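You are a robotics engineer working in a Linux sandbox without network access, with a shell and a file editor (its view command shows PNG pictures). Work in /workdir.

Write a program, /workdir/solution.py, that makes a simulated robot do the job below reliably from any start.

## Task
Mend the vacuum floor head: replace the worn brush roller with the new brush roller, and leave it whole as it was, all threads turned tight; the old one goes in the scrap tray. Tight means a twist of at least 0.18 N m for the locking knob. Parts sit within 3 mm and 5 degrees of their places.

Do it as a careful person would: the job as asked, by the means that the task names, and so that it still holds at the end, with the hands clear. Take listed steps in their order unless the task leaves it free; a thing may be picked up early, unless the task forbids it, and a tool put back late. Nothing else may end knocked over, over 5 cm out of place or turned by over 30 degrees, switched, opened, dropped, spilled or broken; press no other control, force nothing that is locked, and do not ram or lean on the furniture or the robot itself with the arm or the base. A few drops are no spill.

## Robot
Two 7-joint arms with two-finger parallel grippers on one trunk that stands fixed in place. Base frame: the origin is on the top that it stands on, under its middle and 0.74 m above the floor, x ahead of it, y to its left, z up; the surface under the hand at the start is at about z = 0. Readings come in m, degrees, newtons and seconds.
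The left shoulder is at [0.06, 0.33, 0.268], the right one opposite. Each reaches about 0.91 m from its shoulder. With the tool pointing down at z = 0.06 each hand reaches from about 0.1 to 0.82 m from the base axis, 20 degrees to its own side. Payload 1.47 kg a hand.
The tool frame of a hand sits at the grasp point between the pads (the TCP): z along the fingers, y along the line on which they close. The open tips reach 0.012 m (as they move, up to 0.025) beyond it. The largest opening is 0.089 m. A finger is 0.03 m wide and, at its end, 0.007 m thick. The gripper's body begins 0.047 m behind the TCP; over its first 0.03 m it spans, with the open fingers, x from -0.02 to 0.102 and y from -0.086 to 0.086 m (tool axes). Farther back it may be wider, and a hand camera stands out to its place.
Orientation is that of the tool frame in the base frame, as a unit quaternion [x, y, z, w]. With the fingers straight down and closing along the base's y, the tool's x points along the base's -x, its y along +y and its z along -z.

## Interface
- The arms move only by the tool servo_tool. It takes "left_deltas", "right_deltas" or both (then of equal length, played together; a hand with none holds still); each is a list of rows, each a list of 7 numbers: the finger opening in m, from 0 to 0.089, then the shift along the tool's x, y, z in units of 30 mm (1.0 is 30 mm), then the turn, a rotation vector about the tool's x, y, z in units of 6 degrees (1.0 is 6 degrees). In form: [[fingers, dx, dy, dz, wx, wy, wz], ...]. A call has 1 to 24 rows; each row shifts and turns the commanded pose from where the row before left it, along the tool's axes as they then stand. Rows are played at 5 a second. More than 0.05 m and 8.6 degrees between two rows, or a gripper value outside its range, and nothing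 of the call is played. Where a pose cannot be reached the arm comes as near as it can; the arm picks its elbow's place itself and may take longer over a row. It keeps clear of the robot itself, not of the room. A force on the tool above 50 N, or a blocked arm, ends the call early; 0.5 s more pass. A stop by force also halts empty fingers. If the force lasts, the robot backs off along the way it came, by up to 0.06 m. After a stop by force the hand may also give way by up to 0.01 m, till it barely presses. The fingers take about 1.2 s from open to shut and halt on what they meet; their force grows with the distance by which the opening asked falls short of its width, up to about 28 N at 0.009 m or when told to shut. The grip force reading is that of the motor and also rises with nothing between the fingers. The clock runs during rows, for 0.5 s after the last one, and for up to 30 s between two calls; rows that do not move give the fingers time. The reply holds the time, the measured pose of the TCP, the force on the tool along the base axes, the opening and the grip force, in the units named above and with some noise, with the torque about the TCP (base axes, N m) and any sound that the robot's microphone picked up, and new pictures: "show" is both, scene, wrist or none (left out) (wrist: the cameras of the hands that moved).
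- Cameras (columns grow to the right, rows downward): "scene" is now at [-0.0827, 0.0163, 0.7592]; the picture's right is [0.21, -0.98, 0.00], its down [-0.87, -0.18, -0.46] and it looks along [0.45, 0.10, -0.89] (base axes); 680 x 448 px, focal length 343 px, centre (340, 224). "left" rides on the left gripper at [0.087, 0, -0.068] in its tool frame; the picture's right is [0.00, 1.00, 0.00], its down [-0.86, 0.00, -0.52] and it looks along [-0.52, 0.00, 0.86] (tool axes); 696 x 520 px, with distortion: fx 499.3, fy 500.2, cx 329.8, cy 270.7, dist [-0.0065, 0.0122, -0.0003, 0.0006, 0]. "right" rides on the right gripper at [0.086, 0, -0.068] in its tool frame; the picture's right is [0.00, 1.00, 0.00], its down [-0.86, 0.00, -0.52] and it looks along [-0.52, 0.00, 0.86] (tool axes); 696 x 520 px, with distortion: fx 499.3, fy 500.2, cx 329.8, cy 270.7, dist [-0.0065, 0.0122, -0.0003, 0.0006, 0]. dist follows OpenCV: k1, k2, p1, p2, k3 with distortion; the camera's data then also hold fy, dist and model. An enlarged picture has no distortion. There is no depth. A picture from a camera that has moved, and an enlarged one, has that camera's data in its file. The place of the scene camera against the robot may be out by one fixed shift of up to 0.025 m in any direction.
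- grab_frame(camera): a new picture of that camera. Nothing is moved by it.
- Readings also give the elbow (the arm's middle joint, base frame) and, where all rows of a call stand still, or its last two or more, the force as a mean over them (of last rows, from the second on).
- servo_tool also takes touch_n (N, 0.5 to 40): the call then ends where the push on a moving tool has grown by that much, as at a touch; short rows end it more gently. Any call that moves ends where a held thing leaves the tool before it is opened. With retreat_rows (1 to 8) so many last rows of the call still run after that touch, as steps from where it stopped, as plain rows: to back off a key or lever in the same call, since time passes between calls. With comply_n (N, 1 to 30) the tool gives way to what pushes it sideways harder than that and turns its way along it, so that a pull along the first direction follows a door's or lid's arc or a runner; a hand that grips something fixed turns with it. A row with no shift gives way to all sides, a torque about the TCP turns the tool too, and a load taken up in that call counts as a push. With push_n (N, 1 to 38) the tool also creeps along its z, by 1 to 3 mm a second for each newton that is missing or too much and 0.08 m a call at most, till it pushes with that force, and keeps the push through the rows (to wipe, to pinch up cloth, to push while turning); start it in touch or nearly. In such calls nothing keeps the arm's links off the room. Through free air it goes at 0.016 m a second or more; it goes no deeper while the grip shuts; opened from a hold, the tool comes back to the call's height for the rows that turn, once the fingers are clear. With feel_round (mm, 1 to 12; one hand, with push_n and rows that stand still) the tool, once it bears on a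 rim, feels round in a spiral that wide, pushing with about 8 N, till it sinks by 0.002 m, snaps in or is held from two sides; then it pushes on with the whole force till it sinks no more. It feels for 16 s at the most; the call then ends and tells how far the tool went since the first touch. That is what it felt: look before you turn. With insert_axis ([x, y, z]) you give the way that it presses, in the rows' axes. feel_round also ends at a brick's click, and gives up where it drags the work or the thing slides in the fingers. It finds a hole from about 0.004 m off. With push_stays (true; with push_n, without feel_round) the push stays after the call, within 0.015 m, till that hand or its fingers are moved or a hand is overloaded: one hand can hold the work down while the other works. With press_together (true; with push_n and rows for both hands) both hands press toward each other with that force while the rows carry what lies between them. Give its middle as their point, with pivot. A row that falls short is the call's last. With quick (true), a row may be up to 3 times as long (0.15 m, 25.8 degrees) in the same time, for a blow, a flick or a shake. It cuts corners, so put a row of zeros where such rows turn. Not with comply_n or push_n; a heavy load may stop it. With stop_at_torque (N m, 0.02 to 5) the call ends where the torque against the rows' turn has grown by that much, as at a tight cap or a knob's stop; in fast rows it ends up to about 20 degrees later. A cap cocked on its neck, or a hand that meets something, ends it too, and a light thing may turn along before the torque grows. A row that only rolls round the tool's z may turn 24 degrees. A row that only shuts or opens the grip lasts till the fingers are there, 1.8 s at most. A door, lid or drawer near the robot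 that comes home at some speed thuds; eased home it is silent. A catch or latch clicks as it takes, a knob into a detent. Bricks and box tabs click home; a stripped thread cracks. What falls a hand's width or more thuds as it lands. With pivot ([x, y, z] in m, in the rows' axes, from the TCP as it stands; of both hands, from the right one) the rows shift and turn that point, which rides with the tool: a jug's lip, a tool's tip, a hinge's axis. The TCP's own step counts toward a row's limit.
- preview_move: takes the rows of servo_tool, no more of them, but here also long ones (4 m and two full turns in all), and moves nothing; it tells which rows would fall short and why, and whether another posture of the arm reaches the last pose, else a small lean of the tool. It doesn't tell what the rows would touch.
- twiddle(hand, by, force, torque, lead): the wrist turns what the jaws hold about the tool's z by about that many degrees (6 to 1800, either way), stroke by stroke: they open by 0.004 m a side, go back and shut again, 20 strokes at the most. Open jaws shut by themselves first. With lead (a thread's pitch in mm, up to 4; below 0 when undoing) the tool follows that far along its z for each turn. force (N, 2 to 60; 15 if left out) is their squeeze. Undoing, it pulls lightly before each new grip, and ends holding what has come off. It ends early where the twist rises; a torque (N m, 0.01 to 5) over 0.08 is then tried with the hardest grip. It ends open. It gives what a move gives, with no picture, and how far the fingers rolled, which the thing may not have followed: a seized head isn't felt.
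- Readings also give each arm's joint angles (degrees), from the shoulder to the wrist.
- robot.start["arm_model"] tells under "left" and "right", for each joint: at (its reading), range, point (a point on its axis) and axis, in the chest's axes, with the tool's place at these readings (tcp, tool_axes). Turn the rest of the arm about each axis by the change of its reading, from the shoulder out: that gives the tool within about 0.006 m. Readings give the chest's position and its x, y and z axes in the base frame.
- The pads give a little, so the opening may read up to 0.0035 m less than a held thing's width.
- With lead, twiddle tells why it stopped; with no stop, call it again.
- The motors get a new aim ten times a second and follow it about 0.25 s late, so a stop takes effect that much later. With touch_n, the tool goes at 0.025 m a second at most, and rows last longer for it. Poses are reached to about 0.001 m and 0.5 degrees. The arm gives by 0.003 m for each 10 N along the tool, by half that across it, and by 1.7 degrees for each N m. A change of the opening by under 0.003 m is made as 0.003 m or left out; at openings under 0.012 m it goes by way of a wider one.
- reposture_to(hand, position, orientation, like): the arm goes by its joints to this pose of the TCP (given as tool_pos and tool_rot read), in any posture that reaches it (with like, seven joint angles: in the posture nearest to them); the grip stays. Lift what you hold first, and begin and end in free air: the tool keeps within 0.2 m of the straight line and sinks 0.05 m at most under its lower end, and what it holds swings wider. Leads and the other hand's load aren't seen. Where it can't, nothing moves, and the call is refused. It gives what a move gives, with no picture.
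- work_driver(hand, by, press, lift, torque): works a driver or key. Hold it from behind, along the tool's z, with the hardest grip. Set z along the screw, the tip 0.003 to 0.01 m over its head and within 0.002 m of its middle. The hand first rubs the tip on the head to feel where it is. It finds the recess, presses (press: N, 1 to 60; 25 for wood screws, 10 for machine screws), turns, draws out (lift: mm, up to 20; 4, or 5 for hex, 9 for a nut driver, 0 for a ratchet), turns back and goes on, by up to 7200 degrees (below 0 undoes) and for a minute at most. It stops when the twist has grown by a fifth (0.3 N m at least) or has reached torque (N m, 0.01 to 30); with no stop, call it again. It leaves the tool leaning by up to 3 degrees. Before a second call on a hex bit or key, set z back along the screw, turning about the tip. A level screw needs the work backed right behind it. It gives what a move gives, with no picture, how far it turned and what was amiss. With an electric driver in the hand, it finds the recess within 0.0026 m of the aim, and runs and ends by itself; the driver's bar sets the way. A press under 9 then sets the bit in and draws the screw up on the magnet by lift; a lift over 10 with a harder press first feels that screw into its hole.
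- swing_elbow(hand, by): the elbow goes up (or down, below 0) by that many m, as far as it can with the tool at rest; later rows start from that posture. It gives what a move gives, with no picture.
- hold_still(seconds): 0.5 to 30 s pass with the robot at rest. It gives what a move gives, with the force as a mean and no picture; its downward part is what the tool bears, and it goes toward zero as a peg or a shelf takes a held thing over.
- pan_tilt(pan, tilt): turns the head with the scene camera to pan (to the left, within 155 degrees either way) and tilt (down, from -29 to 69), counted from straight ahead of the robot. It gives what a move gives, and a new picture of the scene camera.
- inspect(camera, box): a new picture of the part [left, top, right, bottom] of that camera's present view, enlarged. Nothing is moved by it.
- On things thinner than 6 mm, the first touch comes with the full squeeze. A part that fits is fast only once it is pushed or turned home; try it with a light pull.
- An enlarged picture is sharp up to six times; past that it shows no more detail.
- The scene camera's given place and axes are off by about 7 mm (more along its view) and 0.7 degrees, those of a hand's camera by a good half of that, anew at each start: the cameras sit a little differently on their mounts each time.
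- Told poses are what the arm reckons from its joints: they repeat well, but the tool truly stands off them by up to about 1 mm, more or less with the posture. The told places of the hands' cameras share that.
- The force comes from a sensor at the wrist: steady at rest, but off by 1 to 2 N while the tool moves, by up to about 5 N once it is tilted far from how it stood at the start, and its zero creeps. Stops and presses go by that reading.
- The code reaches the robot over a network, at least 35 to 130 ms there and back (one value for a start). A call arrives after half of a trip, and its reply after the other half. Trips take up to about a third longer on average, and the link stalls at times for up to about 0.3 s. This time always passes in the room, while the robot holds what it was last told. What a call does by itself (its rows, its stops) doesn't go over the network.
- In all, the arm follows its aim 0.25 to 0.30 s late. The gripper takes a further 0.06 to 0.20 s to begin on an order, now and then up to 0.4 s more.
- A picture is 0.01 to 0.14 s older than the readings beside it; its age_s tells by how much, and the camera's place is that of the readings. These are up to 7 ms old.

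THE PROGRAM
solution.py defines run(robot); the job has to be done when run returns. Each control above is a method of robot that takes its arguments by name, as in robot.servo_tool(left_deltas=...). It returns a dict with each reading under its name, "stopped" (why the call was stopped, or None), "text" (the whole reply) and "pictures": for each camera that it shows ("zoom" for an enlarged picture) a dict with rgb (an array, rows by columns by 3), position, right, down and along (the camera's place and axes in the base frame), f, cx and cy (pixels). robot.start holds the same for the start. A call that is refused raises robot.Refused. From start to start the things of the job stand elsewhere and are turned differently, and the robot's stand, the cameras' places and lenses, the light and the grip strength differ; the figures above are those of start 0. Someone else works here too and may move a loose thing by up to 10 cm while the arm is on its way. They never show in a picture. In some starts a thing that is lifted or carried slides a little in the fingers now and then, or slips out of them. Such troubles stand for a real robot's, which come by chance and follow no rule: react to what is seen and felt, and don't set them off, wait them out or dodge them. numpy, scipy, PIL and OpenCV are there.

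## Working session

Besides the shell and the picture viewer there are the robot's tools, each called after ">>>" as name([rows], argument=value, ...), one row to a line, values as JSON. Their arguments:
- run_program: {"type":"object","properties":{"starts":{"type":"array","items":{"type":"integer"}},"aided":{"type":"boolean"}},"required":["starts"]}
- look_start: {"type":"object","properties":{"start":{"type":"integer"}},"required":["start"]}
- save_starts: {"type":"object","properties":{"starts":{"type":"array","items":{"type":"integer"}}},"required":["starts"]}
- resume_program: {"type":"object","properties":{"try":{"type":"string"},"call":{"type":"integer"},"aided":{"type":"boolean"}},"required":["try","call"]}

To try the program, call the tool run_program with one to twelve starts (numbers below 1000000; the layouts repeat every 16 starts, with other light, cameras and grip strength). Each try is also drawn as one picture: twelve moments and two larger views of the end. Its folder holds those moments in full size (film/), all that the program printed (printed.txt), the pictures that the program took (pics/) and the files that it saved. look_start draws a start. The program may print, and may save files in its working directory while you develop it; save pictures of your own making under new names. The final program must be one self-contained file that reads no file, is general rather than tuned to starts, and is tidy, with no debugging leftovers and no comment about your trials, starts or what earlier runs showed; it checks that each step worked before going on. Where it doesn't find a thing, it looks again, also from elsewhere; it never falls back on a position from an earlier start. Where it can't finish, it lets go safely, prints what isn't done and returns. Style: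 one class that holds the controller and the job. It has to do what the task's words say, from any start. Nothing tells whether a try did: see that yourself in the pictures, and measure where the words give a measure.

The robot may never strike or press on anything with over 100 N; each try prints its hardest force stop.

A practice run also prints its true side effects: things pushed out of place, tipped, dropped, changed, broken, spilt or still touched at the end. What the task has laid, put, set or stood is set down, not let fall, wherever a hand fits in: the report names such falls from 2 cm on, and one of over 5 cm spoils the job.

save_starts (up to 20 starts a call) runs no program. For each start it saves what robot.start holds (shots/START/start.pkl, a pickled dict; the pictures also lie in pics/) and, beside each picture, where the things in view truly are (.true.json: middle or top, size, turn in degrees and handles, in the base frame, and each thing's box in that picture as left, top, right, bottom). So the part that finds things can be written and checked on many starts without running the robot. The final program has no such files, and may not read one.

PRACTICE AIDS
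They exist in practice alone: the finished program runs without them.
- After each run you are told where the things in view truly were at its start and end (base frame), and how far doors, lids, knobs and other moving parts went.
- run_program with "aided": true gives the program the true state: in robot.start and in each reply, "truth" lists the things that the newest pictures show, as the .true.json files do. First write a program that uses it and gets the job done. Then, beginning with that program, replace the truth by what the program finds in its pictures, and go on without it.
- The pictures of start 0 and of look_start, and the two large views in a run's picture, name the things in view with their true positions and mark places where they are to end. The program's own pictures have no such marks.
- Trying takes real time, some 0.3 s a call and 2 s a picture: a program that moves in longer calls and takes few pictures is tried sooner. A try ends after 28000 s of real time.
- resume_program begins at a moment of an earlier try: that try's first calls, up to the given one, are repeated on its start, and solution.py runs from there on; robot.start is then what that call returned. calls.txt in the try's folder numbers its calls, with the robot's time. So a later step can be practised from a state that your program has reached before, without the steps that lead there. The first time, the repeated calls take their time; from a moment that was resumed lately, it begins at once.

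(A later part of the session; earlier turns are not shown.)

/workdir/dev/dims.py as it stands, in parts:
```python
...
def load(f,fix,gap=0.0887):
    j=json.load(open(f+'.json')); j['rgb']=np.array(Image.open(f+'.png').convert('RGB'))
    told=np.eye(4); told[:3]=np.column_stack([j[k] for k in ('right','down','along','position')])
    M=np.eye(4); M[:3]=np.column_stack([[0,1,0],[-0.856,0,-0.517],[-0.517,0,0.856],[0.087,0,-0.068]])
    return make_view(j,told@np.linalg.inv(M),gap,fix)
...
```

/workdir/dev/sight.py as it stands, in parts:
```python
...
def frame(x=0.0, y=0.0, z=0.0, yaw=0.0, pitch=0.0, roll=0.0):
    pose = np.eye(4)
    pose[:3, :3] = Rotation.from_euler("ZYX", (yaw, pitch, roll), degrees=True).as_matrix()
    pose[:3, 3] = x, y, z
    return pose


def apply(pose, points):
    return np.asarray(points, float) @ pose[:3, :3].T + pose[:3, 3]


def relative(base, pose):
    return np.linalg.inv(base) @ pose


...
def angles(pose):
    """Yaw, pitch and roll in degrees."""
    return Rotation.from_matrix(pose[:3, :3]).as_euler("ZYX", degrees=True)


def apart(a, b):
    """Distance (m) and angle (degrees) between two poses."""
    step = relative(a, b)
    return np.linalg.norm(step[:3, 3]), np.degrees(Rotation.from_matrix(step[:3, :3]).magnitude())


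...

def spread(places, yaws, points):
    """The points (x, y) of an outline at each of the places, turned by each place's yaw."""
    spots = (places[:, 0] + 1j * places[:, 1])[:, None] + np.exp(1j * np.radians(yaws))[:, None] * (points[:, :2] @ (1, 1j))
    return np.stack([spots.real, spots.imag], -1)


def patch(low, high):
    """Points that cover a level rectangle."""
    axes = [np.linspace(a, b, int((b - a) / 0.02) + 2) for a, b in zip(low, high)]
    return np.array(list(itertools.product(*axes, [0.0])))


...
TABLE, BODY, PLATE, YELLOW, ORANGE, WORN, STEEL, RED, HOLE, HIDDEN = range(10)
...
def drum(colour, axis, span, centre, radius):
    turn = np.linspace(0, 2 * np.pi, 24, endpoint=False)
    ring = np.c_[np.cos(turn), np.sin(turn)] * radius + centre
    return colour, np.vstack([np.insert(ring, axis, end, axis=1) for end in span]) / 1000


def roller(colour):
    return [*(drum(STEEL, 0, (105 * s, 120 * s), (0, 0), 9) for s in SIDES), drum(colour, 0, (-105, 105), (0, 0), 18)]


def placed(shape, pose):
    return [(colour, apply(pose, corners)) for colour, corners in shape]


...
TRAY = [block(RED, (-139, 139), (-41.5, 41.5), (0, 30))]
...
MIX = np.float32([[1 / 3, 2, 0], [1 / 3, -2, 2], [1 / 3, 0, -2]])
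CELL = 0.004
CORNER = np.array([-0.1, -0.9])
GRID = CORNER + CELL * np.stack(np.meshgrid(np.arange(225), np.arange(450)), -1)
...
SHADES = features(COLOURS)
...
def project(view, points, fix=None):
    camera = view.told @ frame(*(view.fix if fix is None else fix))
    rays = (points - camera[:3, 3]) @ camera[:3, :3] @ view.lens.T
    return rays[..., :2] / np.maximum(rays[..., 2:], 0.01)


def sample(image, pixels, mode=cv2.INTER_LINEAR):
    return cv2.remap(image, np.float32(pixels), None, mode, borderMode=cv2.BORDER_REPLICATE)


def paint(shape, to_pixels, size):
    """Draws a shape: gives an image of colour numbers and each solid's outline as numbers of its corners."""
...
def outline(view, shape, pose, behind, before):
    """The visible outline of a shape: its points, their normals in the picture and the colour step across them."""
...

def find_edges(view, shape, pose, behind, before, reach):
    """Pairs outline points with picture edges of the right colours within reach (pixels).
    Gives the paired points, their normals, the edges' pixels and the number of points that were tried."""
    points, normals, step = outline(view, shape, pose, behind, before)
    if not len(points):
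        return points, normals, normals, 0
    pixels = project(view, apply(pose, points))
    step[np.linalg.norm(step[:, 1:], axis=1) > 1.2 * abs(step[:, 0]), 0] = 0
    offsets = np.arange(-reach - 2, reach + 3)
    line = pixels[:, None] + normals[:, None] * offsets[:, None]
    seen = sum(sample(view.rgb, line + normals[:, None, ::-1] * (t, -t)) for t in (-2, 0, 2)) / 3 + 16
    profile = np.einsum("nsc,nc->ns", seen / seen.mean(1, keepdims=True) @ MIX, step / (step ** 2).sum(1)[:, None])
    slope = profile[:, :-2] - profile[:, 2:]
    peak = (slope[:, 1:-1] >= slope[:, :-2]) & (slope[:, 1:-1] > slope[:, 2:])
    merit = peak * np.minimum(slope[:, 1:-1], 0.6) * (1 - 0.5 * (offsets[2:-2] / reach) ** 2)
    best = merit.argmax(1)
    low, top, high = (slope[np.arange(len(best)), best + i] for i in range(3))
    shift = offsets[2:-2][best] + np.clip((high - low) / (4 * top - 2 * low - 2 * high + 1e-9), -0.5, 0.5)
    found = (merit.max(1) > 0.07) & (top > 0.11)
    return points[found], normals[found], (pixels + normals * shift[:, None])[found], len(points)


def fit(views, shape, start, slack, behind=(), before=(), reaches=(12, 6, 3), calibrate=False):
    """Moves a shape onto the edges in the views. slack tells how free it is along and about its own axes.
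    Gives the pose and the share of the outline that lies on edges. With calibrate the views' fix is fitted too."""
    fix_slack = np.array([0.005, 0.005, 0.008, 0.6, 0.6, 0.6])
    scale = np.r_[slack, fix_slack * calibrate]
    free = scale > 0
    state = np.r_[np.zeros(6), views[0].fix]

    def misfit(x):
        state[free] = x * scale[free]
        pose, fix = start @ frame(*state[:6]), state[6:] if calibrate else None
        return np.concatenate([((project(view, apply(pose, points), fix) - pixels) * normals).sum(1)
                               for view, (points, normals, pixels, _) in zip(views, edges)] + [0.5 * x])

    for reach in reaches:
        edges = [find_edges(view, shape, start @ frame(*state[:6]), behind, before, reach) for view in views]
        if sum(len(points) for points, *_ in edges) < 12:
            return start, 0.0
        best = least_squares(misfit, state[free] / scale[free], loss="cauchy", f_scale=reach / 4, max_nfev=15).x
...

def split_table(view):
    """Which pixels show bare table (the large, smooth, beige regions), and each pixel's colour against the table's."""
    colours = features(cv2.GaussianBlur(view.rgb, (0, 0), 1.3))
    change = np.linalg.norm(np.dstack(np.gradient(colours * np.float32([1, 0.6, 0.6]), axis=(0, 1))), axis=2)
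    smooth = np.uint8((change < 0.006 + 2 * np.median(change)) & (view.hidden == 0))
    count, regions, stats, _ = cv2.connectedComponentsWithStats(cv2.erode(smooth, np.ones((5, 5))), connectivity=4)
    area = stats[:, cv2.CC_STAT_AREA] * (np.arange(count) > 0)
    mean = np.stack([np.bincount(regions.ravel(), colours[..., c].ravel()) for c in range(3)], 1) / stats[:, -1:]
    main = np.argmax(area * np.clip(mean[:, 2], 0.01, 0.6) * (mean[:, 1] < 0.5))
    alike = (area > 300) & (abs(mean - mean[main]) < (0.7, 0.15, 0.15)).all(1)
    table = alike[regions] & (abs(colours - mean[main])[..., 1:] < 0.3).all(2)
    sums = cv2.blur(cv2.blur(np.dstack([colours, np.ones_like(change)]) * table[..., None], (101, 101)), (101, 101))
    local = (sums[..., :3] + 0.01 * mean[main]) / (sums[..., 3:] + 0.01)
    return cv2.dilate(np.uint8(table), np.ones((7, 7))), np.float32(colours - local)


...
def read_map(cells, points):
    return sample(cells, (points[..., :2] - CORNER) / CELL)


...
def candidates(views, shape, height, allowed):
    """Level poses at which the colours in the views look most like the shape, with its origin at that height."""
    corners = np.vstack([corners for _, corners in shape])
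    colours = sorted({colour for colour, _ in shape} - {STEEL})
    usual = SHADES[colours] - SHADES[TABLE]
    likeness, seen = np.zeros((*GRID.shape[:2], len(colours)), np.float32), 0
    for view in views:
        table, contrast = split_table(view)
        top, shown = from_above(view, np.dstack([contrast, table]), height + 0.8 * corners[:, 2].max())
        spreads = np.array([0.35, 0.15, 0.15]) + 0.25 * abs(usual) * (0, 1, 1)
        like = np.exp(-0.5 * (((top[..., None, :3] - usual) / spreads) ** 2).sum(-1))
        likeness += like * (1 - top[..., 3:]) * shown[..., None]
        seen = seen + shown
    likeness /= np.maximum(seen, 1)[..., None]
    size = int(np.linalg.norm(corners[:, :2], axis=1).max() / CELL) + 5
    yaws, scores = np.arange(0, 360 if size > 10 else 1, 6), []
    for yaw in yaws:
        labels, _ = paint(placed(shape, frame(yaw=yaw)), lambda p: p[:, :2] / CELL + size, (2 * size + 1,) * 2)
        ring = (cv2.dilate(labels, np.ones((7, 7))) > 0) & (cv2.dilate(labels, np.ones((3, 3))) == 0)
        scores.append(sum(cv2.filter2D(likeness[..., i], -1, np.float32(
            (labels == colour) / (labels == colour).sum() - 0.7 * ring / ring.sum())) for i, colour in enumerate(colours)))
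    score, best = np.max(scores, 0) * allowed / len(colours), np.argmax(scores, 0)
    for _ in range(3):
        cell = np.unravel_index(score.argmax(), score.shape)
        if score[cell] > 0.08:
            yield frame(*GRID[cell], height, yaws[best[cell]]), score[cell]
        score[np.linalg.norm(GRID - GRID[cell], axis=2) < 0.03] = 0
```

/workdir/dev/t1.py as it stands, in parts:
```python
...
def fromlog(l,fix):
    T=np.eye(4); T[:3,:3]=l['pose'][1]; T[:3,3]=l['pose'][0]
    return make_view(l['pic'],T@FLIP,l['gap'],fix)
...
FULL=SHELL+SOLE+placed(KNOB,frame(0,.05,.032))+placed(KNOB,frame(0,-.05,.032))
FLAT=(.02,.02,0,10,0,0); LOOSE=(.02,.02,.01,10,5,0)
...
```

View /workdir/pics/a.png

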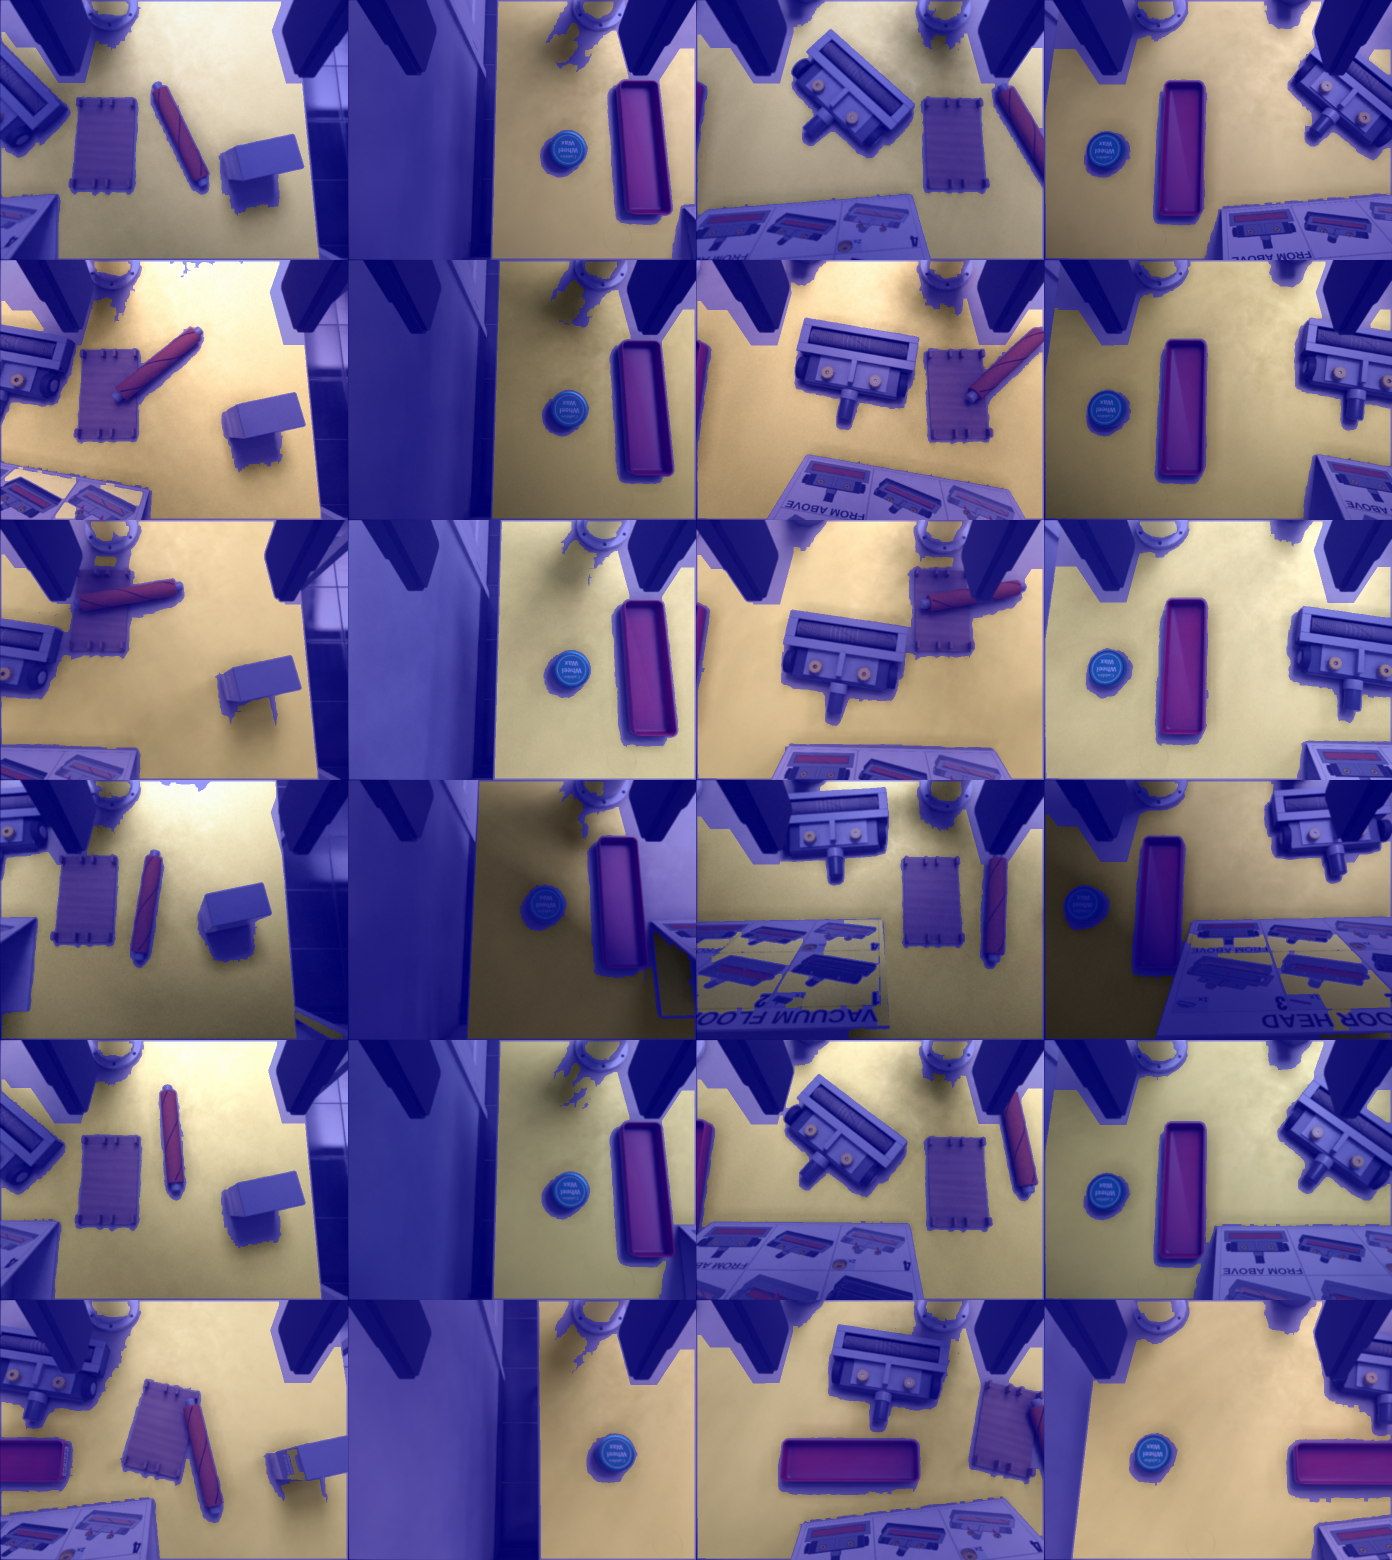

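```bash
cd /workdir && python3 - <<'EOF'
s=open('dev/sight.py').read()
def rep(a,b):
    global s
    assert s.count(a)==1,(s.count(a),a); s=s.replace(a,b)
rep('''    pose = np.eye(4)
    pose[:3, :3] = Rotation.from_euler("ZYX", (yaw, pitch, roll), degrees=True).as_matrix()
    pose[:3, 3] = x, y, z
    return pose
''','''    """A pose from m and degrees, or a stack of poses where lists of numbers are given."""
    numbers = np.stack(np.broadcast_arrays(x, y, z, yaw, pitch, roll), -1).astype(float)
    pose = np.zeros((*numbers.shape[:-1], 4, 4)) + np.eye(4)
    pose[..., :3, :3] = Rotation.from_euler("ZYX", numbers[..., 3:], degrees=True).as_matrix()
    pose[..., :3, 3] = numbers[..., :3]
    return pose
''')
rep("    return np.asarray(points, float) @ pose[:3, :3].T + pose[:3, 3]\n","    return points @ pose[..., :3, :3].swapaxes(-1, -2) + pose[..., None, :3, 3]\n")
rep('''    return Rotation.from_matrix(pose[:3, :3]).as_euler("ZYX", degrees=True)\n''','''    return Rotation.from_matrix(pose[..., :3, :3]).as_euler("ZYX", degrees=True).T\n''')
a=s.index("def spread("); b=s.index("def patch(")
s=s[:a]+'''def line(start, end, step, turn=8.0):
    """Poses from start (left out) to end, at most step (m) and turn (degrees) apart."""
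    distance, angle = apart(start, end)
    shares = np.linspace(0, 1, int(max(distance / step, angle / turn) * 0.999) + 2)[1:, None]
    change = relative(start, end)
    poses = frame(*(shares * change[:3, 3]).T)
    poses[:, :3, :3] = Rotation.from_rotvec(shares * Rotation.from_matrix(change[:3, :3]).as_rotvec()).as_matrix()
    return list(start @ poses)


'''+s[b:]
a=s.index("def find_edges("); b=s.index("def split_table(")
s=s[:a]+'''def find_edges(view, shape, pose, behind, before, reach):
    """Pairs the outline's points with picture edges of the right colours within reach (pixels).
    Gives the points, their normals, the edges' pixels and which of them were found."""
    points, normals, step = outline(view, shape, pose, behind, before)
    if not len(points):
        return points, normals, normals, np.zeros(0, bool)
    pixels = project(view, apply(pose, points))
    step[np.linalg.norm(step[:, 1:], axis=1) > 1.2 * abs(step[:, 0]), 0] = 0
    offsets = np.arange(-reach - 2, reach + 3)
    across = pixels[:, None] + normals[:, None] * offsets[:, None]
    seen = sum(sample(view.rgb, across + normals[:, None, ::-1] * (t, -t)) for t in (-2, 0, 2)) / 3 + 16
    profile = np.einsum("nsc,nc->ns", seen / seen.mean(1, keepdims=True) @ MIX, step / (step ** 2).sum(1)[:, None])
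    slope = profile[:, :-2] - profile[:, 2:]
    peak = (slope[:, 1:-1] >= slope[:, :-2]) & (slope[:, 1:-1] > slope[:, 2:])
    merit = peak * np.minimum(slope[:, 1:-1], 0.6) * (1 - 0.5 * (offsets[2:-2] / reach) ** 2)
    best = merit.argmax(1)
    low, top, high = (slope[np.arange(len(best)), best + i] for i in range(3))
    shift = offsets[2:-2][best] + np.clip((high - low) / (4 * top - 2 * low - 2 * high + 1e-9), -0.5, 0.5)
    return points, normals, pixels + normals * shift[:, None], merit.max(1) > 0.08


def fit(views, shape, start, slack, behind=(), before=(), reaches=(14, 7, 4), calibrate=False):
    """Moves a shape onto the edges in the views; slack tells how free it is along and about its own axes.
    With calibrate the camera's fix is fitted too. Gives the pose and the match: the share of the outline that
    lies on edges, taken along whichever of the shape's level axes is borne out less."""
    scale = np.r_[slack, np.array([0.005, 0.005, 0.008, 0.6, 0.6, 0.6]) * calibrate]
    state, free = np.r_[np.zeros(6), views[0].fix], scale > 0

    def errors(numbers):
        pose, fix = start @ frame(*numbers[:6]), numbers[6:] if calibrate else None
        return np.concatenate([((project(view, apply(pose, points), fix) - pixels) * normals).sum(1)
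                               for view, (points, normals, pixels, _) in zip(views, edges)])

    def misfit(x):
        state[free] = x * scale[free]
        return np.r_[errors(state)[found], 0.5 * x]

    for reach in reaches:
        edges = [find_edges(view, shape, start @ frame(*state[:6]), behind, before, reach) for view in views]
        found = np.concatenate([edge[3] for edge in edges])
        if found.sum() < 12:
            return start, 0.0
        misfit(least_squares(misfit, state[free] / scale[free], loss="cauchy", f_scale=reach / 4, max_nfev=15).x)
        if calibrate:
            views[0].fix[:] = state[6:]
    left = errors(state)
    weights = [(errors(state + 0.001 * np.eye(12)[axis]) - left) ** 2 for axis in (0, 1)]
    return start @ frame(*state[:6]), min(w[found & (abs(left) < 2.5)].sum() / (w.sum() + 1) for w in weights)


'''+s[b:]
rep("alike = (area > 300) & (abs(mean - mean[main]) < (0.7, 0.15, 0.15)).all(1)","alike = (area > 8000) & (abs(mean - mean[main]) < (0.9, 0.15, 0.15)).all(1)")
rep("    return sample(cells, (points[..., :2] - CORNER) / CELL)\n","""    column, row = np.moveaxis(np.int32(np.clip((points[..., :2] - CORNER) / CELL + 0.5, 0, (224, 449))), -1, 0)
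    return cells[row, column]
""")
rep("yield frame(*GRID[cell], height, yaws[best[cell]]), score[cell]","yield frame(*GRID[cell], height, yaws[best[cell]])")
open('dev/sight.py','w').write(s)
EOF
cat > dev/t2.py <<'EOF'
import sys; sys.path.insert(0,'dev')
from t1 import *
acc={}
for f in sorted(glob.glob('runs/01[01]_start*/log.pkl')):
    L=[l for l in pickle.load(open(f,'rb')) if l['tag']=='survey']
    V=[fromlog(l,np.zeros(6)) for l in L]; C=[split_table(v)[1] for v in V]; o=f.split('/')[1][9:]
    for shape,h,sl in ((FULL+[drum(WORN,1,(-100,100),(-75,30),12)],0,FLAT),(roller(ORANGE),.02,LOOSE),(TRAY,0,FLAT)):
        sh=FULL if len(shape)>10 else shape; o+=' |'
        for i,p in enumerate(candidates(V,sh,h,1)):
            q,s=fit(V,sh,p,sl); o+=f' {s:.2f}'
            if i: continue
            for v,c in zip(V,C):
                lab,_=paint(placed(shape,q),lambda p:project(v,p),v.hidden.shape); lab[v.hidden>0]=0
                for k in set(np.unique(lab))-{0}:
                    m=cv2.erode(np.uint8(lab==k),np.ones((5,5)))>0
                    if m.sum()>50: acc.setdefault(k,[]).append(np.median(c[m],0))
    print(o)
for k,a in sorted(acc.items()):
    m=np.mean(a,0); print(k,np.round(m,2),np.round(np.std(a,0),2),np.round(SHADES[k]-SHADES[0],2),np.round(np.exp((m+SHADES[0])@np.linalg.inv(MIX))-16))
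EOF
python3 dev/t2.py
```

```text
2 | 0.74 0.07 0.14 | 0.92 0.14 0.15 | 0.82 0.00 0.01
4 | 0.77 0.20 0.13 | 0.89 0.23 0.13 | 0.84 0.01 0.01
1 | 0.66 0.13 0.00 | 0.85 0.11 0.16 | 0.43 0.01 0.01
10 | 0.45 0.00 0.00 | 0.97 0.19 0.06 | 0.51 0.00 0.00
11 | 0.48 0.00 0.10 | 0.92 0.21 0.04 | 0.74 0.00 0.01
12 | 0.72 0.16 0.10 | 0.98 0.09 0.10 | 0.67 0.19 0.00
13 | 0.57 0.15 0.05 | 0.71 0.21 0.10 | 0.51 0.00 0.01
15 | 0.63 0.00 0.00 | 0.86 0.16 0.30 | 0.63 0.00 0.01
3 | 0.53 0.14 0.20 | 0.68 0.24 0.06 | 0.59 0.26 0.00
5 | 0.51 0.15 0.04 | 0.39 0.07 0.13 | 0.68 0.08 0.00
6 | 0.73 0.07 0.11 | 0.78 0.16 0.09 | 0.63 0.00 0.01
7 | 0.50 0.15 0.01 | 0.56 0.15 0.20 | 0.83 0.03 0.01
8 | 0.44 0.15 0.09 | 0.68 0.14 0.22 | 0.59 0.01 0.00
9 | 0.76 0.15 0.00 | 0.98 0.23 0.20 | 0.82 0.01 0.01
1 [-1.02 -0.07 -0.23] [0.12 0.03 0.06] [-0.87 -0.12 -0.52] [56. 55. 49.]
2 [-0.12 -0.11 -0.3 ] [0.12 0.01 0.02] [-0.13 -0.13 -0.43] [156. 158. 150.]
3 [-0.21  0.13  1.  ] [0.17 0.08 0.42] [-0.3   0.22  1.99] [196. 173.  78.]
4 [-0.8   1.13  1.05] [0.1  0.03 0.07] [-0.71  1.33  1.41] [150.  74.  28.]
5 [-0.63  0.03 -0.1 ] [0.16 0.04 0.05] [-0.49  0.1  -0.12] [95. 89. 75.]
6 [-0.33 -0.06 -0.25] [0.12 0.09 0.11] [-0.19 -0.12 -0.44] [127. 125. 115.]
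7 [-0.63  1.37 -0.17] [0.17 0.31 0.1 ] [-0.93  2.26 -0.39] [157.  67.  59.]
```

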